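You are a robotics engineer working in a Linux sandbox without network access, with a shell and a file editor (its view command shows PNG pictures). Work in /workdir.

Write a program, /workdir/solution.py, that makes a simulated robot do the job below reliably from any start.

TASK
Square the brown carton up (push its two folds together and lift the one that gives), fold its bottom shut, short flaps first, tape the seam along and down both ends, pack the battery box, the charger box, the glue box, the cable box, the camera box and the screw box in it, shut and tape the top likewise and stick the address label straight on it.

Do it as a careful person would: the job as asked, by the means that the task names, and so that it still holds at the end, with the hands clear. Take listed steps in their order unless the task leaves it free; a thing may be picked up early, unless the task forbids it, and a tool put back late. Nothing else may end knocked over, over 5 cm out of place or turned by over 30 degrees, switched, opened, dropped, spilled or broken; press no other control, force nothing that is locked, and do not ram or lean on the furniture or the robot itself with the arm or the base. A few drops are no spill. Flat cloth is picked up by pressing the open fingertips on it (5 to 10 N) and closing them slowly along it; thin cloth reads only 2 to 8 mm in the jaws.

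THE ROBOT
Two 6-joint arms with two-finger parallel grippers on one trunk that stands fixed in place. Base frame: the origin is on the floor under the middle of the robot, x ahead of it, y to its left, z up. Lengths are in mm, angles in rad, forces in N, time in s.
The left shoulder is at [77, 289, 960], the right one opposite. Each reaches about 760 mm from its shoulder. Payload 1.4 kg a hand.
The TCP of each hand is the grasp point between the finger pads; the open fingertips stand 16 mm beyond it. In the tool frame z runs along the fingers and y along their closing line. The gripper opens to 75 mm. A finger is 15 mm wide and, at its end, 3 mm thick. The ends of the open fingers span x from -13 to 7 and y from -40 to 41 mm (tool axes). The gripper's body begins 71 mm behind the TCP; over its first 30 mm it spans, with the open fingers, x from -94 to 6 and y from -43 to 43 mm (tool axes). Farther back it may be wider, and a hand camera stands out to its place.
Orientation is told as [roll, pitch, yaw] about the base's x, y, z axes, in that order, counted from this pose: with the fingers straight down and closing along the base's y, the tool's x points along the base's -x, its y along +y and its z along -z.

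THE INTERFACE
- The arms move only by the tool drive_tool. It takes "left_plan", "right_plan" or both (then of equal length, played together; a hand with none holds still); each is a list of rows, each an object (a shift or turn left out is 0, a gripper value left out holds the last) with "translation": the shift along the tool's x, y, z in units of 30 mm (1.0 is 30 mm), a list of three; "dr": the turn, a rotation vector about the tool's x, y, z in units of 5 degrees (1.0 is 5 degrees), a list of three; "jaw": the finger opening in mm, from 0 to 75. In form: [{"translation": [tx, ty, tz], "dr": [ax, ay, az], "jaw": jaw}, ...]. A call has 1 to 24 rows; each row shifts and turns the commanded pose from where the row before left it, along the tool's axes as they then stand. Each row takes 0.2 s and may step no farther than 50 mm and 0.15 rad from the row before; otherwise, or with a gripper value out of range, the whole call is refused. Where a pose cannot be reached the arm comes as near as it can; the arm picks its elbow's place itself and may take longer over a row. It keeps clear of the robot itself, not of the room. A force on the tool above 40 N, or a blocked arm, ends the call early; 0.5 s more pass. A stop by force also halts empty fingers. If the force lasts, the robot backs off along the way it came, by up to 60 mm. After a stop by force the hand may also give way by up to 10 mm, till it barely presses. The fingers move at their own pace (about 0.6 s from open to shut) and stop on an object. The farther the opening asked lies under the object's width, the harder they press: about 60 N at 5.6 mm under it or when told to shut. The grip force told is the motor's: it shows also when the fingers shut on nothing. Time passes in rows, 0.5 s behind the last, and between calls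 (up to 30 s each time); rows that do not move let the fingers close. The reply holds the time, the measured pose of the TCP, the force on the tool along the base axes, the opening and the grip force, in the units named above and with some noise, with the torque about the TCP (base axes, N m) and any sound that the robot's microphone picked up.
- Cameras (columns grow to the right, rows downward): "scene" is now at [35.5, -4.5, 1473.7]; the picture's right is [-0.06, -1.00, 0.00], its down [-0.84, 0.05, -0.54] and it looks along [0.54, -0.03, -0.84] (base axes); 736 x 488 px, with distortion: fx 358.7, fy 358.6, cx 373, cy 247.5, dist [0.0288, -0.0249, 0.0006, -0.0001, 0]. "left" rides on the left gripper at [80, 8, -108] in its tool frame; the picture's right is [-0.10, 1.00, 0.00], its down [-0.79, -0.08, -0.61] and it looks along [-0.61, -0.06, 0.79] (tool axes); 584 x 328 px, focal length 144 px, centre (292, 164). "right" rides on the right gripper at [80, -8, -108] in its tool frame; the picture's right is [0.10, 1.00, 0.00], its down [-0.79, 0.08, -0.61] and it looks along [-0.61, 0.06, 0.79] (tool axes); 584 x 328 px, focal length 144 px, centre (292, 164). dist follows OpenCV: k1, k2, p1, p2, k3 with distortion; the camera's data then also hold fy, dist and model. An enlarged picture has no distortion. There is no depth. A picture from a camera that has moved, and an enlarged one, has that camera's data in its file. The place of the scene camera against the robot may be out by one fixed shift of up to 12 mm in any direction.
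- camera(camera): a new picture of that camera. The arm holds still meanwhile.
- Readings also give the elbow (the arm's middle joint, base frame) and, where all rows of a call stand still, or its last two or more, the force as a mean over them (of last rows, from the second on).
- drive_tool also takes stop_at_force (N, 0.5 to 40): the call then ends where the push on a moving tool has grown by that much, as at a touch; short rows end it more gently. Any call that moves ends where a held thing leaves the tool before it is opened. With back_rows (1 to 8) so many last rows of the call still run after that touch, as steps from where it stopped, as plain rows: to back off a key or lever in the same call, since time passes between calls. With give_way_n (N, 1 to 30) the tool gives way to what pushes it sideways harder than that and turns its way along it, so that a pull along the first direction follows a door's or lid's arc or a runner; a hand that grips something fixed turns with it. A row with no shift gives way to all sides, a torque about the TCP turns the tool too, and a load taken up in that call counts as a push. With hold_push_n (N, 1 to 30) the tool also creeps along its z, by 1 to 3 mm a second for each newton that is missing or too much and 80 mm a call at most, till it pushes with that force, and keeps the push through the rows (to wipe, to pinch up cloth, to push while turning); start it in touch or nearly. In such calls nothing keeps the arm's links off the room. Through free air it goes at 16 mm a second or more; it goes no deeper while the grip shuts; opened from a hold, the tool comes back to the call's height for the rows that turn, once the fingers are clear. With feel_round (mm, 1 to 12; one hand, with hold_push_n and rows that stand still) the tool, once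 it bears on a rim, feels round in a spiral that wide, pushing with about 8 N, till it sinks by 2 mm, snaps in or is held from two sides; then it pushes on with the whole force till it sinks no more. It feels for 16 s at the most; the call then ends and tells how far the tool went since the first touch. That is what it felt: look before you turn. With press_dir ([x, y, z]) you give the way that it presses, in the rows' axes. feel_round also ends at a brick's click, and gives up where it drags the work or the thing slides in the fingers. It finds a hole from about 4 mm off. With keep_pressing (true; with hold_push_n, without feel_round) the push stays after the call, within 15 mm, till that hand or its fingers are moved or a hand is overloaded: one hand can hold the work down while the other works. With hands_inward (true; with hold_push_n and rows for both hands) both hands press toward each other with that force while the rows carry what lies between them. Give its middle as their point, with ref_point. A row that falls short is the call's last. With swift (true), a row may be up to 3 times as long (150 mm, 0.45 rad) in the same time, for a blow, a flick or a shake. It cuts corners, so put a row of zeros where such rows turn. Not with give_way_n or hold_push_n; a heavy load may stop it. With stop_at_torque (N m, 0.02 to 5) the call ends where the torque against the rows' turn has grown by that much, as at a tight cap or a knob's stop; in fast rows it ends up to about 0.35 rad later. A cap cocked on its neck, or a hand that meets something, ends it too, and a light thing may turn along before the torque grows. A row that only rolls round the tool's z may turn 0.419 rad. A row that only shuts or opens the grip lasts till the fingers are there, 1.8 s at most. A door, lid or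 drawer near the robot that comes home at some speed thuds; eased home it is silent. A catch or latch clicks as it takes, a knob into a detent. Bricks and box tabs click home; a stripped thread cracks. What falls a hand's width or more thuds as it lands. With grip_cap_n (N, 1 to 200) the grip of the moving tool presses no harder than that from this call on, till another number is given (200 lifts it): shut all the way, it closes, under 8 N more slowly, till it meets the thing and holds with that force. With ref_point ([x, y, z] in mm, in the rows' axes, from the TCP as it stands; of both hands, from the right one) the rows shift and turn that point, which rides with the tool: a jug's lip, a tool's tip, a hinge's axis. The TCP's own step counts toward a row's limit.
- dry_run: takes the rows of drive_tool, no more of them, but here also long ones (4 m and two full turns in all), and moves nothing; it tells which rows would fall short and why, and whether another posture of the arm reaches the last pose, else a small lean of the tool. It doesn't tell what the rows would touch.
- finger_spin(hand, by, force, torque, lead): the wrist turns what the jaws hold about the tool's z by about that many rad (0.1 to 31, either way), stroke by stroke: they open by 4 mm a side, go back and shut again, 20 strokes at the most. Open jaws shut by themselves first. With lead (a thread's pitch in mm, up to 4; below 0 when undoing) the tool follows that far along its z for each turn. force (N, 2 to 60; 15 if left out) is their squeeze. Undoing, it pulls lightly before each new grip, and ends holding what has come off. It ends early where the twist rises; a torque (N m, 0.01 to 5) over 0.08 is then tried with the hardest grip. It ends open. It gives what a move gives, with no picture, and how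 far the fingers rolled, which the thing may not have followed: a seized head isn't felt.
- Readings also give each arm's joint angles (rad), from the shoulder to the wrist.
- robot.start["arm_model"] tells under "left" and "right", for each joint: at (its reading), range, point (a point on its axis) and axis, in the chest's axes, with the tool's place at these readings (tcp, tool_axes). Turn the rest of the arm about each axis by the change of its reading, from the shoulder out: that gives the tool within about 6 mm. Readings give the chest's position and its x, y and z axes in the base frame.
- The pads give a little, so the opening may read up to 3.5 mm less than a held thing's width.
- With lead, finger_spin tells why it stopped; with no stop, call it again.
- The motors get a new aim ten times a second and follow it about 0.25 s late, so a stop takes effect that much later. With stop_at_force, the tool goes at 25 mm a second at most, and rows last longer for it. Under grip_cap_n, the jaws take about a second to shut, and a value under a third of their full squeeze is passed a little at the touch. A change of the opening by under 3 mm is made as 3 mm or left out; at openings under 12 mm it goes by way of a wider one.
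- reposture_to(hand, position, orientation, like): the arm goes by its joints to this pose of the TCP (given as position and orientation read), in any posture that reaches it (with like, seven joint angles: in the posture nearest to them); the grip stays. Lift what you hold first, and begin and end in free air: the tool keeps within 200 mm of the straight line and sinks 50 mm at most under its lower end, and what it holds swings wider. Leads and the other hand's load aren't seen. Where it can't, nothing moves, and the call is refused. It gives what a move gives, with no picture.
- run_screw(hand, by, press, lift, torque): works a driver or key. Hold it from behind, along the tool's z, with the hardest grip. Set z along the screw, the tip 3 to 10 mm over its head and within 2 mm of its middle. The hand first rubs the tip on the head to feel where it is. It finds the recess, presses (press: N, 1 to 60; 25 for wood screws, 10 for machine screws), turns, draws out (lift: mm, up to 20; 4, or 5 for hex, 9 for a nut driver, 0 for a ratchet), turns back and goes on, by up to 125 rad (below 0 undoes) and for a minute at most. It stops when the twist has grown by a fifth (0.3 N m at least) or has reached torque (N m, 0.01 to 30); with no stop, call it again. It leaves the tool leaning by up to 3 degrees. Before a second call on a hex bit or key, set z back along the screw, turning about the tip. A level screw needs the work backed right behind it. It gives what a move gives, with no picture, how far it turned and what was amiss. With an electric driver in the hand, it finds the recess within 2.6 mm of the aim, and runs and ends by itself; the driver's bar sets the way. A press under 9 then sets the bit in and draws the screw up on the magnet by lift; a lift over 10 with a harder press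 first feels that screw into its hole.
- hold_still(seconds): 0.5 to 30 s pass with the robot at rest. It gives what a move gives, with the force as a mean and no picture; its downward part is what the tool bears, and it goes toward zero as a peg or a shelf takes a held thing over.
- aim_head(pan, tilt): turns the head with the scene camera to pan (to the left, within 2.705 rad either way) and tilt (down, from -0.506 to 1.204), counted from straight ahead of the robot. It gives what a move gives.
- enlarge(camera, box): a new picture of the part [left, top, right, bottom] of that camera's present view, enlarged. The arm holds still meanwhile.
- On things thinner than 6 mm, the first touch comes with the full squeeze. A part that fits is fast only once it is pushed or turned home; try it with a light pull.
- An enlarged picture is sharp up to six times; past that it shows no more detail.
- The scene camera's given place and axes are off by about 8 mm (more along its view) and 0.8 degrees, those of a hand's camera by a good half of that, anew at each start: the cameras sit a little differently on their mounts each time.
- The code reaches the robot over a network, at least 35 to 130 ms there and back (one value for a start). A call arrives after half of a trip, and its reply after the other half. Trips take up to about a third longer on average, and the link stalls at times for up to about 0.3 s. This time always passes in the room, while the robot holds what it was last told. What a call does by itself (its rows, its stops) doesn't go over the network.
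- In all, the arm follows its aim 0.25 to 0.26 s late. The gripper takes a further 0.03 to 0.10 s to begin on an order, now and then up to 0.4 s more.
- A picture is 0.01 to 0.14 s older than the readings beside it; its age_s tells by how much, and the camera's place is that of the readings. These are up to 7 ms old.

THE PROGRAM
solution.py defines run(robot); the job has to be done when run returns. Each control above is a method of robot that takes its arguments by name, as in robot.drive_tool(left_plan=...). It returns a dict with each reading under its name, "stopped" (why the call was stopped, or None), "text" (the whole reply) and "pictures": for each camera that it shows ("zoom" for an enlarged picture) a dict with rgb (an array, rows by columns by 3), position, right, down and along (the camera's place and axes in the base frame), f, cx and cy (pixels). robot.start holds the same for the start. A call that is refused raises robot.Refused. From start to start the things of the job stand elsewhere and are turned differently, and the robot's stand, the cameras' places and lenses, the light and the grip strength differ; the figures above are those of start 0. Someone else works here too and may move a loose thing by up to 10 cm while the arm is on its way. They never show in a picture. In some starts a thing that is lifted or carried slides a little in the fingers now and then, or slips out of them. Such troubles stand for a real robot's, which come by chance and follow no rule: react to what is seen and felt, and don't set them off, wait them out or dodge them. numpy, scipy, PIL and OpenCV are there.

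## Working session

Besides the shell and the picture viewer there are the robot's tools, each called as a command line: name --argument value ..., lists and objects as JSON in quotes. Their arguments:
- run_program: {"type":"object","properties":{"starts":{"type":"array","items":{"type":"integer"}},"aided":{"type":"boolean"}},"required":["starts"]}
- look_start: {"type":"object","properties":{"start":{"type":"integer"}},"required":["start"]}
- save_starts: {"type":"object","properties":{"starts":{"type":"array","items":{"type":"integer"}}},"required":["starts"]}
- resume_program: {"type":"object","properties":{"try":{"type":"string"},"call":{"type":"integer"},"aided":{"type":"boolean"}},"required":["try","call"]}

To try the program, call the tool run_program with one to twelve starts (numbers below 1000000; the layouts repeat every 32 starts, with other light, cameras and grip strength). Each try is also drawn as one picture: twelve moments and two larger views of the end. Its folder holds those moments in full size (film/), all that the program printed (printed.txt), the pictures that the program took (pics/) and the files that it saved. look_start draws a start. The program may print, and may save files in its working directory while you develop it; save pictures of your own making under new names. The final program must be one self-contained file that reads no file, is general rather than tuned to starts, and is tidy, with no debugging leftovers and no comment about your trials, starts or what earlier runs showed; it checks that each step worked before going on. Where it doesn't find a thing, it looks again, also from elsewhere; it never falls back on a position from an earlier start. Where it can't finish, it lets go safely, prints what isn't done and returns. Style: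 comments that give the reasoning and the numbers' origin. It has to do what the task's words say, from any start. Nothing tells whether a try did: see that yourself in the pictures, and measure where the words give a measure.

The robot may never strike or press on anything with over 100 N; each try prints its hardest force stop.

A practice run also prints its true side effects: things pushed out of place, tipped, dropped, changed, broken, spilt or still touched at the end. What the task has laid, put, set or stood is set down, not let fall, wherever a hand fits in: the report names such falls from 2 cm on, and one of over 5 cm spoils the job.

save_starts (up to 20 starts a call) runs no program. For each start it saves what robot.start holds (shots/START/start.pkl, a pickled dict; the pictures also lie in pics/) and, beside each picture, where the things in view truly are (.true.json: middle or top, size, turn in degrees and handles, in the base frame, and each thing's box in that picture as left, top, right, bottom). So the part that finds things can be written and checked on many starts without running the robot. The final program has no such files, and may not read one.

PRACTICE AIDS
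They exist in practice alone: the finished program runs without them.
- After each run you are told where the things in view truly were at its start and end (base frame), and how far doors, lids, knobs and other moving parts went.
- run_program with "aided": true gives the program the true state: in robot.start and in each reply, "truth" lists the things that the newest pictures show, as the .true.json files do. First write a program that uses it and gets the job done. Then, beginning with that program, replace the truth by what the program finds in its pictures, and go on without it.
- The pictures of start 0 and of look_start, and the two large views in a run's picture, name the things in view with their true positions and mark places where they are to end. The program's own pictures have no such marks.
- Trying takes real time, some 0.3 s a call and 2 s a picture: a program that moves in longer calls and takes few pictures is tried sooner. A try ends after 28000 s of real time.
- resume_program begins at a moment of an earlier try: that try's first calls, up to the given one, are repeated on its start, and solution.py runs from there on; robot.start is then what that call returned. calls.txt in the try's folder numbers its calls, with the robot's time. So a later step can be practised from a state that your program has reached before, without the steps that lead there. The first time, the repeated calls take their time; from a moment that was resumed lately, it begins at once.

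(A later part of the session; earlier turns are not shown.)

```bash
cd /workdir && cat src/bot.py
```

```text
class Failed(Exception):
    """A step could not be done; the text says which."""


def blend(a, b, t):
    return a[0] + (b[0] - a[0]) * t, a[1] @ from_rotvec(rotvec(a[1].T @ b[1]) * t)


def apart(a, b):
    """Distance (mm) and angle (degrees) between two poses."""
    return float(np.linalg.norm(a[0] - b[0])), math.degrees(np.linalg.norm(rotvec(a[1].T @ b[1])))


# Each joint is a spring (N m per rad) with dry friction (the lag in rad at which it starts to move).
STIFFNESS = vec(80, 80, 80, 10, 10, 10)
EMPTY = np.zeros((0, 4))
TRIM_LIMIT = vec(20, 30, 30, 60, 60, 60) / 1000


def stiction(q):
    """The shoulder's friction grows with the load, that is with how far out the wrist is."""
    out = UPPER * math.sin(q[1]) + FORE * math.sin(q[1] + q[2] - FORE_BEND)
    return vec(4.5, 3.5 + 0.029 * abs(out), 9, 10, 9, 8) / 1000


class Arm:
    """One arm's wanted pose, and the command that makes the soft joints arrive there."""

    def __init__(self, hand, reply):
        self.hand = hand
        self.push = np.zeros(3)
        self.load = (0.0, np.zeros(3))
        self.point, self.carried = TIP, EMPTY
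        self.zero, self.base = np.zeros(6), np.zeros(3)
        self.restart(reply)

    def place(self, q):
        """Where the tool truly is at these joint readings."""
        p, R = pose_for(self.hand, q + self.zero)
        return p + self.base, R

    def joints(self, p, R):
        """The joint readings at which the tool truly has this pose."""
        q = joints_for(self.hand, p - self.base, R)
        return None if q is None else q - self.zero

    def calibrate(self, error):
        self.zero, self.base = np.radians(error[:6]), error[6:].copy()
        self.goal = self.place(self.q)

    def restart(self, reply):
        self.sent = read_pose(reply, self.hand)
        self.q = read_joints(reply, self.hand)
        self.goal = self.place(self.q)
        self.drag, self.trim, self.push = np.zeros(6), np.zeros((2, 6)), np.zeros(3)

    def lever(self, q, point):
        """Joint torques per newton along x, y and z at this point of the tool frame."""
        J = jacobian(self.hand, q)
        return J[:3].T + np.cross(J[3:].T, pose_for(self.hand, q)[1] @ point / 1000)

    def bend(self, q, push):
        """How far each joint's spring is wound up by the load and by a push at the working point. The robot takes an
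        arm for blocked that stays 0.25 rad or 100 mm behind its command, so the push is kept a good way below that."""
        wound = self.lever(q, self.load[1])[:, 2] * self.load[0] / STIFFNESS if self.load[0] else np.zeros(6)
        if np.any(push):
            pushing = self.lever(q, self.point) @ push / STIFFNESS
            wound += pushing / max(1, np.abs(pushing).max() / 0.18, apart(pose_for(self.hand, q), pose_for(self.hand, q + pushing))[0] / 80)
        return wound

    def lead(self):
        """How far each joint's command runs ahead for friction; trim corrects it for either way."""
        return self.drag * stiction(self.q) + (self.trim[0] * (1 - self.drag) + self.trim[1] * (1 + self.drag)) / 2

    def command(self, pose, push):
        q = self.joints(*pose)
        if q is None:
            raise Failed(f"the {self.hand} hand cannot reach {np.round(pose[0])}")
        self.drag = np.clip(self.drag + (q - self.q) / 0.003, -1, 1)
        self.goal, self.q, self.push = pose, q, push
        return pose_for(self.hand, np.clip(q + self.lead() + self.bend(q, push), LOW + 0.004, HIGH - 0.004))


class Arms:
    """Both arms, driven through absolute poses (position, orientation matrix) in the base frame."""

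    def __init__(self, robot):
        self.robot = robot
        self.reply, self.heard = robot.start, ""
        self.arm = {h: Arm(h, robot.start) for h in HANDS}

    def start_afresh(self):
        """The rows count from the commanded pose, which a stop leaves only roughly known. A move by the joints to
        where the hand is (a little off, if that is too near the robot's stand) makes it known again."""
        for hand, arm in self.arm.items():
            p, R = read_pose(self.reply, hand)
            for away in (0, 15, 40):
                with contextlib.suppress(self.robot.Refused):
                    self.reply = self.robot.reposture_to(hand=hand, position=(p + away * unit(X + Z)).tolist(),
                                                         orientation=self.reply[hand + "_orientation"], like=self.reply[hand + "_joint angles"])
                    p = p + away * unit(X + Z)
                    break
            arm.restart(self.reply)
            arm.sent = p, R

    def pose(self, hand):
        return self.arm[hand].place(read_joints(self.reply, hand))

    def reach(self, hand, pose):
        return slack(self.arm[hand].joints(*pose))

    def goal(self, hand):
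        return self.arm[hand].goal

    def width(self, hand):
        return float(self.reply[hand + "_width"])

    def lag(self, hand):
        """How far the working point is short of its goal."""
        return self.spot(hand, self.goal(hand)) - self.spot(hand)

    def play(self, paths, jaw=None, push=None, **options):
        """One pose a row for each hand, while the push (N) ramps to the given one."""
        count = len(next(iter(paths.values())))
        ramps = {h: (self.arm[h].push, np.array((push or {}).get(h, self.arm[h].push), float)) for h in paths}
        commands = [{h: self.arm[h].sent for h in paths}]
        for i in range(count):
            a = commands[-1]
            b = {h: self.arm[h].command(paths[h][i], f0 + (f1 - f0) * (i + 1) / count) for h, (f0, f1) in ramps.items()}
            # A row may be 50 mm and 8.6 degrees at most.
            n = max(1, *(math.ceil(max(d / 48, t / 8.4)) for d, t in (apart(a[h], b[h]) for h in paths)))
            commands += [{h: blend(a[h], b[h], (k + 1) / n) for h in paths} for k in range(n)]
        for first in range(0, len(commands) - 1, 24):
            self.send(commands[first:first + 25], jaw or {}, options)

    def send(self, commands, jaw, options):
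        """One call, from the first of these commands through the others."""
        plans = {}
        for hand in commands[0]:
            steps = [compose(inverse(a[hand]), b[hand]) for a, b in zip(commands, commands[1:])]
            plans[hand + "_plan"] = [{"translation": (p / 30).tolist(), "dr": (np.degrees(rotvec(R)) / 5).tolist()} for p, R in steps]
            if hand in jaw:
                plans[hand + "_plan"][0]["jaw"] = float(jaw[hand])
            self.arm[hand].sent = commands[-1][hand]
        self.reply = self.robot.drive_tool(**plans, **options)
        self.heard += " ".join(str(value) for key, value in self.reply.items() if "sound" in key or "heard" in key)
        trouble = self.reply["stopped"] or " ".join(str(value) for key, value in self.reply.items() if "out of reach" in key)
        if trouble:
            self.start_afresh()
            raise Failed(f"a move was cut short ({trouble})")

    def follow(self, ways, step=30.0, swing=7.0, rows=1, **options):
        """Go straight from pose to pose, at most step mm and swing degrees a row; hands keep in step."""
        paths = {h: [] for h in ways}
        last = {h: self.goal(h) for h in ways}
        for i in range(len(next(iter(ways.values())))):
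            n = max(rows, *(math.ceil(max(d / step, t / swing) - 1e-6) for d, t in (apart(last[h], w[i]) for h, w in ways.items())))
            for h, w in ways.items():
                paths[h] += [blend(last[h], w[i], (k + 1) / n) for k in range(n)]
                last[h] = w[i]
        self.play(paths, **options)

    def line(self, hand, pose, jaw=None, push=None, **options):
        self.follow({hand: [pose]}, jaw=None if jaw is None else {hand: jaw},
                    push=None if push is None else {hand: push}, **options)

    def together(self, pose_of, push_of=None, **options):
        """Both hands go straight to their poses; pose and push are functions of the hand."""
        self.follow(both(lambda hand: [pose_of(hand)]), push=push_of and both(push_of), **options)

    def shift(self, hand, by, **options):
        self.line(hand, shifted(self.goal(hand), by), **options)

    def arc(self, hand, stops, pace=1.0):
        """The poses, a row apart, as the joints turn evenly from one of these joint readings to the next."""
        path = []
        for a, b in zip(stops, stops[1:]):
            for n in itertools.count(max(1, int(np.abs(b - a).max() / 0.15))):
                leg = [self.arm[hand].place(a + (b - a) * k / n) for k in range(n + 1)]
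                if all(d < 38 * pace and t < 7.2 * pace for d, t in map(apart, leg, leg[1:])):
                    break
            path += leg[1:]
        return path

    def settle(self, *hands, within=1.5, tries=4):
        """In free air: lead each joint on by what it still lacks."""
        for _ in range(tries):
            off = [h for h in hands if np.any(np.array(apart(self.pose(h), self.goal(h))) > (within, max(0.6, within / 2)))]
            if not off:
                return
            for hand in off:
                arm = self.arm[hand]
                lack = arm.q - read_joints(self.reply, hand)
                lack[np.abs(lack) < (0.0015, 0.0015, 0.0015, 0.003, 0.003, 0.005)] = 0
                arm.trim = np.clip(arm.trim + lack * np.array([arm.drag < -0.9, arm.drag > 0.9]), -TRIM_LIMIT, TRIM_LIMIT)
                arm.drag = np.where(lack != 0, np.sign(lack), arm.drag)
            self.play({h: [self.goal(h)] for h in off})

    def spot(self, hand, pose=None):
        """Where the working point (fingertip, roller) is, now or at the given pose."""
        p, R = pose or self.pose(hand)
        return p + R @ self.arm[hand].point

    def bear(self, hand, pose, push, **options):
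        """Press down on something. The goal then goes to the height at which the hand has come to rest, so that it
        presses with just that push."""
        self.line(hand, pose, push=push, **options)
        for _ in range(2):
            self.shift(hand, -np.clip(self.lag(hand)[2], -8, 8) * Z, rows=2)

    def hold(self, seconds):
        self.reply = self.robot.hold_still(seconds=seconds)

    def grip(self, hand, jaw, **options):
        self.play({hand: [self.goal(hand)]}, jaw={hand: jaw}, **options)
        return self.width(hand)
```

```bash
cd /workdir && sed -n 1,360p src/job.py
```

```text
# ---------------------------------------------------------------- the job

class Job:
    def __init__(self, robot):
        self.robot, self.arms = robot, Arms(robot)
        self.scene = Scene(robot, self.arms)
        self.world, self.plan = self.scene.world, None
        self.held, self.packed, self.gun_home = {}, set(), None

    @property
    def carton(self):
        return self.world["carton"]

    @property
    def tipped(self):
        return round(self.carton[TIPPED])

    def expect(self, entries, values):
        """Note what a move should have done to the carton, so that the next look seeks it there."""
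        state = self.carton.copy()
        state[entries] = values
        self.world["carton"] = state

    def flaps(self, short):
        """The entries of the state for the short or the long flaps that are uppermost."""
        return np.array([0, 2]) + (4 if self.tipped == 1 else 8) + (0 if short else 1)

    def check_carton(self, *others):
        """Look at the carton with the arms out of the way; one that holds the gun is aside already."""
        self.scene.rest(*(hand for hand in HANDS if hand == "left" or hand not in self.held))
        self.scene.see_carton(*others)

    def confirm_carton(self):
        """Someone may have moved it while the hands were on their way."""
        before = self.carton
        if not self.scene.locate("carton", [self.scene.look_closer("carton")], (8, 8, 3), play=15) or distance(before, self.carton) > 12:
            raise Failed("the carton is not where it was")
        self.world["carton"] = before

    # ---- taking and putting

    def holds(self, hand):
        """Whether the hand still has its load; a lost one is forgotten."""
        if hand in self.held and self.held[hand][0] != "label" and self.arms.width(hand) < 10:
            print(f"the {self.held[hand][0]} has slipped out")
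            self.forget(hand)
        return hand in self.held

    def forget(self, hand):
        arm = self.arms.arm[hand]
        arm.load, arm.point, arm.carried = (0.0, np.zeros(3)), TIP, EMPTY
        self.held.pop(hand, None)

    def note_grip(self, hand, name, grasp):
        arm, held = self.arms.arm[hand], inverse(grasp)
        self.held[hand] = name, grasp
        self.scene.on_table.discard(name)
        if name == "gun":
            arm.load, arm.carried = (GUN_WEIGHT, held[0] + held[1] @ GUN_BALANCE), gun_balls(held)
        else:
            arm.carried = box_balls(name, held)

    def best_grasp(self, name, grasps):
        blocks = self.scene.blocks(name)
        return best_of(grasps, lambda grasp: self.plan.grasp_room(name, self.world[name], grasp, blocks))

    def take(self, name, grasp):
        """Pick a thing up. False if it has been moved, so that the grasp must be chosen anew."""
        arms, scene, hand = self.arms, self.scene, hand_for(name)
        planned, width = compose(frame_of(name, self.world[name]), grasp), width_in(name, grasp)
        jaw = best_of((width + 24, width + 14), lambda jaw: 2 * scene.room(hand, planned, scene.blocks(name), jaw=jaw))[0]
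        scene.go(hand, shifted(planned, 55 * Z), jaw=min(jaw, 75))
        if not scene.locate(name, [scene.look(hand)], play=15):
            scene.rest(hand)
            scene.find(name)
            return False
        pose = compose(frame_of(name, self.world[name]), grasp)
        if np.any(np.array(apart(pose, planned)) > (12, 8)):
            return False
        arms.line(hand, shifted(pose, 28 * Z), step=15)
        arms.settle(hand, tries=3)
        arms.line(hand, pose, step=8)
        arms.settle(hand, within=3, tries=1)
        # The fingers centre the thing between them; any other miss stays in the grasp.
        miss = pose[1].T @ (arms.pose(hand)[0] - pose[0]) * (1, 0, 1)
        arms.grip(hand, 0, grip_cap_n=200 if name == "gun" else 40)
        if not 10 < arms.grip(hand, 0) < width + 8:
            arms.grip(hand, min(jaw, 75))
            arms.shift(hand, 55 * Z, step=15)
            raise Failed(f"the fingers did not close on the {name}")
        self.note_grip(hand, name, shifted(grasp, grasp[1] @ miss))
        arms.shift(hand, 55 * Z, step=12)
        return self.holds(hand)

    def set_down(self, hand, pose, opening):
        """From just above to 2 mm lower than the pose, so that the load stands before the fingers open."""
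        self.arms.line(hand, shifted(pose, -2 * Z), step=4)
        if not self.holds(hand):
            raise Failed("the load was lost on the way")
        self.forget(hand)
        self.arms.grip(hand, min(self.arms.width(hand) + opening, 75), grip_cap_n=200)

    def put(self, hand, place):
        name, grasp = self.held[hand]
        pose = compose(frame_of(name, place), grasp)
        self.scene.go(hand, shifted(pose, 55 * Z))
        self.arms.line(hand, shifted(pose, 14 * Z), step=12)
        self.arms.settle(hand, within=2.5, tries=2)
        self.set_down(hand, pose, 16)
        self.world[name] = np.array(place[:3])
        self.scene.on_table.add(name)
        self.arms.shift(hand, 55 * Z, step=15)
        self.scene.locate(name, [self.scene.look(hand)], play=15)

    def draw_in(self, name):
        """A box that is too far off to grasp is drawn toward the shoulder by a fingertip that presses on it."""
        arms, scene, blocks = self.arms, self.scene, self.scene.blocks(name)
        (start, K), up = frame_of(name, self.world[name]), BOXES[name][2] * Z
        facing = heading(start - vec(60, 300, 0))

        def stops(length, aside, lean, roll):
            way = [start - t * length * turn(Z, facing + aside) @ X for t in (0, 0.33, 0.67, 1)]
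            return way, [tip_at(point + up, leaning(facing, lean, 0, roll)) for point in way]

        def rating(option):
            way, poses = stops(*option)
            return min(*(gap(box_balls(name, (point, K)), blocks) / 8 for point in way[1:]), *(scene.room("left", pose, blocks) for pose in poses))

        option, mark = best_of(itertools.product((100, 70, 45), (0, 25, -25, 50, -50), (40, 50, 58), (70, -70)), rating)
        if mark < -0.3:
            raise Failed(f"the {name} lies out of reach")
        poses = stops(*option)[1]
        scene.go("left", shifted(poses[0], 40 * Z), jaw=0)
        arms.line("left", shifted(poses[0], 12 * Z), step=12)
        arms.settle("left", within=2.5, tries=2)
        arms.bear("left", poses[0], -4.5 * Z, step=4)
        arms.shift("left", poses[-1][0] - poses[0][0], step=8)
        arms.shift("left", 35 * Z, push=0 * Z, step=9)
        self.world[name] = np.r_[stops(*option)[0][-1][:2], self.world[name][2]]
        if not scene.locate(name, [scene.look("left")], (15, 15, 15)):
            scene.on_table.discard(name)

    def refind(self, name):
        """Seek a thing that is neither in a hand nor known to be on the table."""
        if name not in self.scene.on_table and not self.holds(hand_for(name)):
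            self.scene.rest()
            self.scene.find(name)

    def park(self, name):
        """Move a box or the gun out of the way of the work, if possible to where it can be taken upright."""
        hand = hand_for(name)
        for _ in range(6):
            self.refind(name)
            if self.holds(hand):
                return self.put(hand, self.plan.parking(*self.held[hand])[0])
            grasps, blocks = grasps_for(name), self.scene.blocks(name)
            marks = [min(self.plan.grasp_room(name, self.world[name], grasp, blocks), 0.6) for grasp in grasps]
            likely = [grasps[k] for k in np.argsort(np.negative(marks), kind="stable")[:4] if marks[k] > 0]
            if likely:
                self.take(name, best_of(likely, lambda grasp: 0.4 + self.plan.parking(name, grasp)[1])[0])
            elif name in BOXES:
                self.draw_in(name)
        raise Failed(f"the {name} could not be picked up")

    def fetch(self, name):
        """Take a box or the gun with the upright grasp that its use needs."""
        for _ in range(5):
            self.refind(name)
            if self.holds(hand_for(name)):
                return
            grasp, mark = self.best_grasp(name, grasps_for(name, upright=True))
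            if mark < 0.1:
                self.park(name)
            else:
                self.take(name, grasp)
        raise Failed(f"the {name} could not be picked up")

    # ---- getting ready

    def look_round(self):
        self.arms.start_afresh()
        self.scene.survey()
        self.plan, self.gun_home = Plan(self.scene), self.world["gun"].copy()

    def make_room(self):
        """Things in the way go first, the leftmost before the others; then the boxes that cannot be taken upright."""
        for name, _ in list(self.held.values()):
            self.park(name)
        for limit, names in ((0, ("gun", *BOXES)), (0.6, BOXES)):
            for name in sorted(names, key=lambda name: -self.world[name][1]):
                self.refind(name)
                if self.plan.out_of_the_way(name, self.world[name]) < limit:
                    self.park(name)

    def see_flat(self):
        self.scene.rest()
        if not self.scene.locate("carton", [self.scene.look_closer("carton")], play=40):
            self.scene.find("carton")
            self.scene.turn_right_way_round(self.scene.look_closer("carton"))

    def slide_flat(self, end):
        """Two fingertips press on the flat carton, 4 N each, and take it along."""
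        arms, start = self.arms, self.carton[:3]
        across, blocks = turn(Z, -(start[2] + wrap(end[2] - start[2]) / 2)) @ Y, self.scene.blocks("carton")

        def poses(hand, option):
            spot = vec(0, -HALF_WIDE, TABLE + 2 * CARD) + SIDE[hand] * option[0] * across
            way = [local(flat_between(start, end, t), *spot) for t in np.linspace(0, 1, 5)]
            facing = heading(way[2] - vec(60, 300 * SIDE[hand], 0))
            return [tip_at(point, leaning(facing, option[1], 0, 60 * SIDE[hand])) for point in way]

        def rating(hand, option):
            return min(self.scene.room(hand, pose, blocks, (0, 0, -4)) for pose in poses(hand, option)[::2])

        spreads = (150, 110) if abs(across[1]) > 0.8 else (110,)
        ways = both(lambda hand: poses(hand, best_of(itertools.product(spreads, (15, 30, 45, 0, 55)), functools.partial(rating, hand))[0]))
        for hand in HANDS:
            self.scene.go(hand, shifted(ways[hand][0], 35 * Z), jaw=0)
        arms.together(lambda hand: shifted(ways[hand][0], 12 * Z), step=12)
        arms.together(lambda hand: ways[hand][0], lambda hand: -4 * Z, step=4)
        slip = both(lambda hand: (arms.spot(hand) - arms.spot(hand, ways[hand][0])) * (1, 1, 0))
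        arms.follow(both(lambda hand: [shifted(pose, slip[hand]) for pose in ways[hand][1:]]), step=8)
        for _ in range(2):
            # Friction holds the soft arms back: they go on by what they lack.
            lack = both(lambda hand: (arms.spot(hand, ways[hand][-1]) + slip[hand] - arms.spot(hand)) * (1, 1, 0))
            arms.together(lambda hand: shifted(arms.goal(hand), 0.8 * lack[hand]), step=6)
        arms.together(lambda hand: shifted(arms.goal(hand), -arms.lag(hand) * (1, 1, 0)))
        arms.together(lambda hand: shifted(arms.goal(hand), 35 * Z), lambda hand: 0 * Z, step=9)
        self.expect(slice(3), end)

    def lay_ready(self):
        """Drag the flat carton to the squaring place, 30 degrees at most at a time."""
        self.see_flat()
        stops = self.plan.drag_route(self.carton[:3]) if distance(self.carton, self.plan.squaring) > 12 else []
        for stop in stops:
            for _ in range(8):
                if distance(self.carton, stop) < (12 if stop is stops[-1] else 25):
                    break
                self.slide_flat(flat_between(self.carton, stop, 30 / max(30, abs(wrap(stop[2] - self.carton[2])))))
                self.see_flat()
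            else:
                raise Failed("the flat carton does not follow the fingers")

    # ---- squaring up

    def hold_ledge(self):
        """The lower layer's flap juts 4 mm beyond the upper one's, with a gap between them: the left fingertip feels
        for the table, goes into that gap and holds the lower layer down."""
        arms, scene = self.arms, self.scene
        arms.arm["left"].point = TIP_CORNER
        scene.go("left", ledge_pose(self.carton, -150, TABLE + 30), jaw=0, but=["carton"] if self.carton[WALLS] < 10 else ())
        if not scene.locate("carton", [scene.look("left")], (4, 4, 1), play=10):
            raise Failed("the carton is not where it was")
        place = self.carton[:3]
        arms.line("left", ledge_pose(place, -150, TABLE + 10), step=10)
        arms.settle("left")
        arms.line("left", ledge_pose(place, -150, TABLE - 5), step=4)
        table = arms.spot("left")[2]
        for ahead in (-146, -129):
            arms.line("left", ledge_pose(place, ahead, table + 6), step=4)
            arms.settle("left", within=1, tries=3)
        arms.line("left", ledge_pose(place, -129, table + 3), push=turn(Z, place[2]) @ LEDGE_PUSH, rows=5)

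    def raise_wall(self, place, angles, table, force=1.5):
        push = turn(Z, place[2]) @ vec(0, sin(angles[-1] + 30), cos(angles[-1])) * force
        self.arms.follow({"right": [lifting_pose(place, angle, table) for angle in angles]}, push={"right": push}, step=6)

    def square_once(self):
        arms, scene, table = self.arms, self.scene, TABLE + 2.5
        self.hold_ledge()
        place, walls, K = self.carton[:3], self.carton[WALLS], turn(Z, self.carton[2])
        if walls < 25:
            beside = shifted(lifting_pose(place, 0), -K @ Y * 17)
            scene.go("right", shifted(beside, 30 * Z), jaw=0, but=["carton"])
            arms.line("right", shifted(beside, 10 * Z), step=10)
            arms.settle("right", within=2, tries=2)
            arms.line("right", shifted(beside, -3 * Z), push=-4 * Z, step=4)
            table = arms.spot("right")[2]
            arms.line("right", tip_at(local(place, -35, -286, table), beside[1]), push=K @ vec(0, 5, -4), step=3)
            self.raise_wall(place, (3, 6, 10), table, 3)
            self.raise_wall(place, (15, 20, 30, 40), table)
            self.expect(WALLS, 38)
            if not scene.locate("carton", [scene.look_closer("carton")], (8, 8, 3, 10)) or self.carton[WALLS] < 20:
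                self.raise_wall(place, (30, 20, 10, 3), table, 0)
                self.expect(WALLS, 2)
                raise Failed("the right fold did not give")
            walls = 40
        else:
            walls = max(walls - 25, 20)
            scene.go("right", shifted(lifting_pose(place, walls), -K @ Y * 40), jaw=0, but=["carton"])
        # The creases spring back by a third, and less the longer they are held: so the walls go as far as they can.
        self.raise_wall(place, np.linspace(walls, 90, 6), table)
        self.raise_wall(place, (105, 120, 135, 148), table)
        arms.hold(8)
        self.raise_wall(place, (135, 120, 105, 90, 75, 60), table, 0)
        arms.shift("right", K @ vec(0, -50, 20))
        arms.line("left", arms.goal("left"), push=0 * Z, rows=3)
        arms.shift("left", K @ vec(-20, 0, 35), step=10)
        self.expect(WALLS, 88)

    def square_up(self):
        for _ in range(4):
            if self.carton[WALLS] < 25:
                self.expect(WALLS, 2)
                self.lay_ready()
            self.square_once()
            self.arms.arm["left"].point = TIP
            self.check_carton(*(np.r_[self.carton[:3], walls, self.carton[4:]] for walls in (55, 5)))
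            if self.carton[WALLS] > 85:
                self.plan.keep_out = self.plan.keep_out_when_square
                return
        raise Failed("the walls spring back")

    # ---- moving the carton

    def carry(self, way_from):
        """Both fingertips squeeze the end walls and take the carton through the stops that way_from gives."""
        arms, way = self.arms, way_from(self.carton)
        leans, mark = self.plan.pokes(way, self.scene.blocks("carton"))
        if mark < -0.6:
            raise Failed("the hands cannot get at the carton's ends")

        def go(stop, off=0.0, squeeze=0.0, lift=0.0, **options):
            arms.together(lambda hand: poke_pose(hand, stop, leans[hand], off),
                          lambda hand: turn(Z, stop[1]) @ Y * -SIDE[hand] * squeeze + lift * Z, **options)

        for hand in HANDS:
            self.scene.go(hand, poke_pose(hand, way[0], leans[hand], 40), jaw=0)
        if not self.scene.locate("carton", [self.scene.look(hand) for hand in HANDS], (8, 8, 3, 3), play=15):
            raise Failed("the carton is not where it was")
        way = way_from(self.carton)
        go(way[0], 17)
        arms.settle(*HANDS, within=2, tries=2)
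        go(way[0], 2, step=5)
        go(way[0], squeeze=squeeze_for(way), rows=4)
        if abs(np.linalg.norm(arms.spot("left") - arms.spot("right")) - 2 * (HALF_LONG + CARD)) > 15:
            raise Failed("the fingertips are not on the end walls")
        lift = (1.5 + 0.8 * len(self.packed)) / 2
        for stop in way[1:]:
            go(stop, squeeze=squeeze_for(way), lift=0 if stop is way[-1] else lift, step=10, swing=3)
        go(way[-1], rows=4)
        go(way[-1], 40, step=8)

    def move_to(self, place):
        for _ in range(3):
            if distance(self.carton, place) < 14:
                return
            self.carry(lambda start: moving_way(start, place, self.tipped))
            self.expect(slice(3), place)
            self.check_carton()
        raise Failed("the carton does not go where it should")

    def tip_till(self, tipped):
        self.check_carton()
        for _ in range(5):
            if self.tipped == tipped:
                return
            self.move_to(self.plan.tipping)
```

```bash
cd /workdir && sed -n 360,707p src/job.py
```

```text
            self.move_to(self.plan.tipping)
            before = self.carton
            self.carry(lambda start: tipping_way(start, self.plan.tipping, self.tipped))
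            self.expect([0, 1, 2, TIPPED], (*self.plan.tipping, self.tipped + 1))
            self.check_carton(before)
        raise Failed("the carton does not tip over")

    # ---- flaps

    def fold(self, pose_of, normal_of, angles, force, most):
        """Both fingertips follow their flaps; each pushes the harder the more its flap lags."""
        arms, forces = self.arms, both(lambda hand: force)
        for last, angle in zip(angles, angles[1:]):
            for via in ((last + angle) / 2, angle, angle):
                arms.follow(both(lambda hand: [pose_of(hand, via), pose_of(hand, angle)]), step=9,
                            push=both(lambda hand: forces[hand] * normal_of(hand, angle)))
                lags = both(lambda hand: arms.lag(hand) @ normal_of(hand, angle))
                forces = both(lambda hand: np.clip(forces[hand] + 0.2 * lags[hand], 1, most))
                if max(lags.values()) < 8:
                    break
            if max(lags.values()) > 25:
                raise Failed("a flap does not give")

    def come_to_flaps(self, pose_of, normal_of, angle):
        for hand in HANDS:
            self.scene.go(hand, shifted(pose_of(hand, angle, 18), 35 * Z), jaw=0)
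        self.confirm_carton()
        self.arms.together(lambda hand: pose_of(hand, angle, 18), step=12)
        self.arms.settle(*HANDS, within=2.5, tries=2)
        self.arms.together(lambda hand: pose_of(hand, angle), lambda hand: 2 * normal_of(hand, angle), step=6)

    def fold_short_flaps(self):
        """They stay shut only after they have been bent far in and held there."""
        arms, place, top, entries = self.arms, self.carton[:3], TOP[self.tipped], self.flaps(short=True)

        def pose_of(hand, angle, off=3.0):
            return short_flap_pose(hand, place, top, angle, off)

        def normal_of(hand, angle):
            return turn(Z, place[2]) @ vec(0, -SIDE[hand] * cos(angle), -sin(angle))

        first = min(0, *self.carton[entries])
        self.come_to_flaps(pose_of, normal_of, first)
        self.fold(pose_of, normal_of, (first, 20, 40, 60, 90, 120, 140, 155), 3, 4)
        arms.hold(4)
        arms.follow(both(lambda hand: [pose_of(hand, angle) for angle in (130, 100, 70, 50)]), push=both(lambda hand: 0 * Z), step=10)
        arms.together(lambda hand: shifted(arms.goal(hand), 75 * Z - 30 * normal_of(hand, 0)), step=20)
        self.expect(entries, 88)
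        self.check_carton()

    def crease_long_flaps(self):
        """Held shut for a while, they spring back to about 53 degrees: near enough for one hand to shut both."""
        arms, place, top, entries = self.arms, self.carton[:3], TOP[self.tipped], self.flaps(short=False)

        def pose_of(hand, angle, off=3.0):
            return long_flap_pose(hand, place, top, angle, off)

        def normal_of(hand, angle):
            return turn(Z, place[2]) @ vec(SIDE[hand] * cos(angle), 0, -sin(angle))

        first = min(self.carton[entries]) - 3
        self.come_to_flaps(pose_of, normal_of, first)
        self.fold(pose_of, normal_of, np.linspace(first, 90, 7), 5, 8)
        arms.together(lambda hand: pose_of(hand, 90), lambda hand: -9 * Z, rows=2)
        arms.hold(7)
        away = both(lambda hand: turn(Z, place[2]) @ Y * SIDE[hand])
        arms.together(lambda hand: pose_of(hand, 90), lambda hand: 0 * Z, rows=2)
        arms.follow(both(lambda hand: [pose_of(hand, 70), pose_of(hand, 50, 8), pose_of(hand, 30, 15),
                                       shifted(pose_of(hand, 30, 15), 150 * away[hand] + 30 * Z)]), step=12)
        self.expect(entries, 53)
        self.check_carton()
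        if min(self.carton[entries]) < 30:
            raise Failed("a long flap springs back too far")

    def fold_flaps(self):
        """A short flap that stands a few degrees too high jams the long ones, so a second try begins with it too."""
        self.check_carton()
        self.move_to(self.plan.tipping if self.tipped == 1 else self.plan.packing)
        if self.carton[self.flaps(short=False)].max() < 25:
            self.fold_short_flaps()
        self.crease_long_flaps()

    # ---- tape

    def see_gun_in_hand(self):
        if not self.holds("right"):
            raise Failed("the tape gun was lost")
        views = [self.scene.look("right"), self.scene.look_closer("slip")]
        if not self.scene.locate("slip", views, (3, 1, 3, 2, 6, 3), play=15):
            raise Failed("the tape gun does not sit in the hand as it should")
        held = gun_in_hand(self.world["slip"])
        self.note_grip("right", "gun", inverse(held))
        self.arms.arm["right"].point = held[0] + held[1] @ ROLLER
        return held

    def shut_long_flaps(self, place, top):
        """The open left fingers come down astride the seam and close in as the flaps go down."""
        arms = self.arms
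        arms.arm["left"].point = TIP_CORNER
        self.scene.go("left", straddle_pose(place, top, 75), jaw=75)
        self.confirm_carton()
        arms.settle("left", within=2, tries=2)
        arms.line("left", straddle_pose(place, top, 44), step=10, jaw=68)
        if self.carton[self.flaps(short=False)].min() < 80:
            for above, jaw, force in ((32, 58, 5), (18, 48, 9)):
                arms.line("left", straddle_pose(place, top, above), push=-force * Z, step=6, jaw=jaw, rows=2)
        arms.bear("left", straddle_pose(place, top, 0), HOLD_PUSH, step=6, jaw=42)
        if arms.spot("left")[2] > top + 13:
            raise Failed("the long flaps do not go down")
        self.expect(self.flaps(short=False), 90)

    def lay_tape(self):
        """Up the far right end wall, along the seam and down the other end, never leaving the card: tape holds only
        where the roller has pressed it, and is cut some 80 mm beyond the last such place. The soft hold lets the
        carton slide a little, so both edges are found by feel."""
        arms, scene, place, top = self.arms, self.scene, self.carton[:3], TOP[self.tipped]
        K, held, aside = turn(Z, place[2]), inverse(self.held["right"][1]), 0.0

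        def roll(along, height, pitch, push=(0, 0), step=7):
            nonlocal aside
            arms.line("right", taping_pose(place, held, along, height, pitch, aside), push=K @ vec(0, *push), step=step, swing=4)
            if not self.holds("right"):
                raise Failed("the tape gun was lost")
            off, along, height = K.T @ (arms.spot("right") - vec(*place[:2], 0))
            aside = np.clip(aside - 0.5 * off, -14, 14)
            return along, height

        scene.go("right", taping_pose(place, held, -190, top - 20, 25))
        self.shut_long_flaps(place, top)
        roll(-160, top - 55, 25, step=15)
        held = self.see_gun_in_hand()
        roll(-150, top - 55, 25)
        arms.settle("right", within=3)
        wall, _ = roll(-135, top - 55, 25, (5.5, 0), step=4)
        wall, _ = roll(min(wall, -130), top - 21, 25, (5.5, 0))
        # The arm yields 8 mm a newton, and the roller would shoot that far past the edge: so it eases off first.
        for up in range(-10, 24, 5):
            along, _ = roll(wall, top + up, 25, (2, 0))
            if along > wall + 10:
                break
        _, height = roll(max(along, wall + 18), top + 10, 25, (0, -6))
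        for along in (60, 105):
            _, height = roll(wall + along, height, 20, (1, -6))
        # The tape now holds the flaps; the left hand makes way and holds the carton by the far flap.
        arms.shift("left", 40 * Z, push=0 * Z, step=10)
        arms.arm["left"].point = TIP
        scene.go("left", pin_pose(place, top, 30), jaw=0, but=["carton"])
        arms.bear("left", pin_pose(place, top, -4), HOLD_PUSH, step=6)
        for along, pitch in ((140, 10), (175, 0), (205, -25), (235, -50)):
            _, height = roll(wall + along, height, pitch, (1, -6))
        for beyond in range(245, 285, 4):
            along, lower = roll(wall + beyond, height, -55, (1, -4))
            if lower < height - 8:
                break
        along, _ = roll(along, lower - 5, -58, (-5.5, -1))
        along, _ = roll(along, top - 30, -58, (-5.5, -1))
        for down in (1, 3, 4):
            along, height = roll(along, top - 55, -58, (-5.5, -down))
            if height < top - 48:
                break
        roll(along + 25, top - 55, -45)
        roll(along + 42, top - 58, -25)
        roll(along + 42, top + 55, -25, step=12)
        arms.shift("left", vec(0, 30, 40), push=0 * Z, step=12)
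        self.expect(self.flaps(short=True), 90)

    def tape(self):
        self.check_carton()
        if self.holds("right") and distance(self.carton, self.plan.taping) > 14:
            self.put("right", self.world["gun"])
        if not self.holds("right"):
            self.move_to(self.plan.taping)
            self.world["slip"] = np.zeros(6)
            self.fetch("gun")
            self.check_carton()
        self.lay_tape()
        self.scene.rest("left")
        self.put("right", self.world["gun"])
        self.check_carton()
        if not self.scene.sees_tape(TOP[self.tipped]):
            raise Failed("the tape does not run along the seam and down both ends")

    # ---- packing

    def over_carton(self):
        """The left hand's pose above the open top."""
        return best_of((entry_pose(self.carton, lean) for lean in (12, 18, 24, 30)), lambda pose: self.scene.room("left", pose, []))[0]

    def pack(self, name):
        arms, scene = self.arms, self.scene
        if name in self.packed:
            return
        self.check_carton()
        if name not in scene.on_table and not self.holds("left"):
            # It has slipped out of the fingers, maybe over the carton.
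            scene.go("left", self.over_carton())
            if scene.sees_inside(name):
                return self.packed.add(name)
        if self.holds("left") and distance(self.carton, self.plan.packing) > 14:
            self.park(name)
        self.move_to(self.plan.packing)
        self.fetch(name)
        entry, inside = self.over_carton(), packing_pose(self.carton, name, self.held["left"][1])
        scene.go("left", entry)
        if not self.holds("left"):
            raise Failed("the load was lost on the way")
        self.confirm_carton()
        arms.settle("left", within=3, tries=2)
        arms.line("left", blend(entry, inside, 0.8), step=15)
        self.packed.add(name)
        arms.line("left", shifted(inside, 10 * Z), step=10)
        self.set_down("left", inside, 13)
        arms.line("left", blend(inside, entry, 0.2), step=8)
        arms.line("left", entry, step=20)
        if not scene.sees_inside(name):
            scene.rest()
            if scene.seek(name):
                self.packed.remove(name)
                raise Failed("the box lies on the table")

    # ---- label

    def take_label(self):
        arms, scene, plan = self.arms, self.scene, self.plan
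        self.check_carton()
        if not scene.locate("label", [scene.look_closer("label")], (8, 8, 3)):
            scene.find("label")
        if plan.labelling_needs(self.carton[:3])[1] < 0.5:
            self.move_to(plan.choose(places_near(self.carton, range(325, 461, 15), range(-20, -261, -20), range(0, 61, 15)), plan.labelling_needs))
        place, grasp = self.world["label"], plan.label_grasp(self.carton)[0]
        scene.go("left", label_pose(place, -95, LABEL_HEIGHT + 10, *grasp), jaw=26)
        arms.line("left", label_pose(place, -75, LABEL_HEIGHT, *grasp), step=12)
        arms.settle("left")
        arms.line("left", label_pose(place, LABEL_GRIP, LABEL_HEIGHT, *grasp), step=6)
        arms.settle("left", tries=2)
        arms.grip("left", 0)
        self.held["left"] = "label", grasp[0]
        arms.follow({"left": [label_pose(place, LABEL_GRIP - back, LABEL_HEIGHT + up, *grasp) for back, up in ((10, 8), (30, 25), (60, 60), (100, 150))]}, step=7)
        # It hangs on from the fingertips, sagging a little.
        arms.arm["left"].carried = np.array([(0, 0.2 * grasp[0] / 90 * z, 16 + z, 38) for z in (30, 70)])

    def stick_label(self):
        arms, scene = self.arms, self.scene
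        if not self.holds("left"):
            self.take_label()
        top, spot, roll = TOP[3], label_spot(self.carton), self.held["left"][1]
        scene.go("left", label_pose(spot, -11, top + 110, roll))
        arms.line("left", label_pose(spot, -11, top + 88, roll))
        arms.settle("left")
        arms.follow({"left": [label_pose(spot, along, top + up, roll) for along, up in ((-11, 70), (-21, 55), (-31, 35), (-39, 15), (-42, 5))]}, step=6)
        arms.arm["left"].carried = EMPTY

        def dab(along, across, then=lambda: None):
            arms.line("right", dab_pose(spot, along, across, 12), step=15)
            arms.line("right", dab_pose(spot, along, across), push=-4 * Z, step=4)
            then()
            arms.line("right", dab_pose(spot, along, across, 12), push=0 * Z, step=6)

        def let_go():
            arms.grip("left", 14)
            arms.line("left", label_pose(spot, -85, top + 8, roll), step=5)
            self.forget("left")

        scene.go("right", dab_pose(spot, 42, 0, 40), jaw=0)
        dab(42, 0, let_go)
        arms.line("left", label_pose(spot, -130, top + 50, roll))
        scene.rest("left")
        for along, across in ((0, 0), (-42, 22), (-42, -22), (42, -22), (42, 22)):
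            dab(along, across)
        arms.shift("right", 40 * Z)
        self.check_carton()
        self.world["label"] = np.r_[spot, top]
        if not scene.locate("label", [scene.look_closer("carton")]):
            raise Failed("the label is not on the carton")

    def return_gun(self):
        for _ in range(4):
            self.refind("gun")
            if self.holds("right"):
                self.put("right", self.gun_home)
            # Well within the 50 mm and 30 degrees that are allowed.
            if np.linalg.norm((self.world["gun"] - self.gun_home)[:2]) < 25 and abs(wrap(self.world["gun"][2] - self.gun_home[2])) < 15:
                return
            blocks = self.scene.blocks("gun")
            self.take("gun", best_of(grasps_for("gun"), lambda grasp: min(self.plan.grasp_room("gun", state, grasp, blocks)
                                                                         for state in (self.world["gun"], self.gun_home)))[0])
        raise Failed("the tape gun could not be put back")

    # ---- the whole

    def free_hands(self):
        """Whatever is still held is laid down."""
        if self.holds("left") and self.held["left"][0] in BOXES:
            self.park(self.held["left"][0])
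        self.scene.rest()

    def steps(self):
        def closing(end):
            return [(f"fold the {end} flaps", self.fold_flaps), (f"tape the {end}", self.tape)]

        return [("look round", self.look_round), ("make room", self.make_room), ("square the carton up", self.square_up),
                ("turn its bottom up", lambda: self.tip_till(1)), *closing("bottom"), ("stand it upright", lambda: self.tip_till(3)),
                *((f"pack the {name} box", functools.partial(self.pack, name)) for name in BOXES),
                *closing("top"), ("stick the label on", self.stick_label)]

    def back_off(self):
        """Stop pushing, then draw the hands back along their fingers and up; out of the carton straight up."""
        arms = self.arms
        arms.together(arms.pose, lambda hand: 0 * Z, rows=3)
        for hand in HANDS:
            if not self.holds(hand):
                self.forget(hand)
            p, R = arms.goal(hand)
            if hand == "left" and self.tipped == 3 and p[2] < TOP[3] + 60 and gap(np.array([(*p, 0)]), [self.scene.block_of("carton")]) < -15 \
                    and self.carton[self.flaps(short=True)].max() < 45:
                arms.line(hand, self.over_carton(), step=12)
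                continue
            options = [(p - back * R[:, 2] + up * Z, R) for back, up in ((35, 35), (0, 45), (40, 0), (0, 0))]
            if self.held.get(hand, "-")[0] == "gun" and abs(R[2, 2]) < 0.5:
                # The roller comes off an end wall first.
                outward = turn(Z, self.carton[2]) @ Y
                outward *= np.sign(outward @ (arms.spot(hand) - local(self.carton, 0, 0, 0)))
                options = [(p + out * outward + up * Z, R) for out, up in ((25, 70), (0, 70), (0, 0))]
            arms.line(hand, best_of(options, lambda pose: 1 + self.scene.room(hand, pose, []))[0], step=12)

    def attempt(self, name, step):
        """Each step begins by looking, so after a mishap it can simply be begun again."""
        for _ in range(3):
            try:
                step()
                return True
            except (Failed, self.robot.Refused) as trouble:
                print(f"{name}: {trouble}")
            try:
                self.back_off()
            except (Failed, self.robot.Refused) as trouble:
                print(f"backing off: {trouble}")
        return False


def run(robot):
    job = Job(robot)
    steps = job.steps()
    while steps and job.attempt(*steps[0]):
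        del steps[0]
    tidying = [("put the tape gun back", job.return_gun)] * (job.gun_home is not None) + [("clear the hands", job.free_hands)]
    steps += [step for step in tidying if not job.attempt(*step)]
    print("Not done: " + "; ".join(name for name, _ in steps) if steps else "The parcel is packed, taped and labelled.")
```

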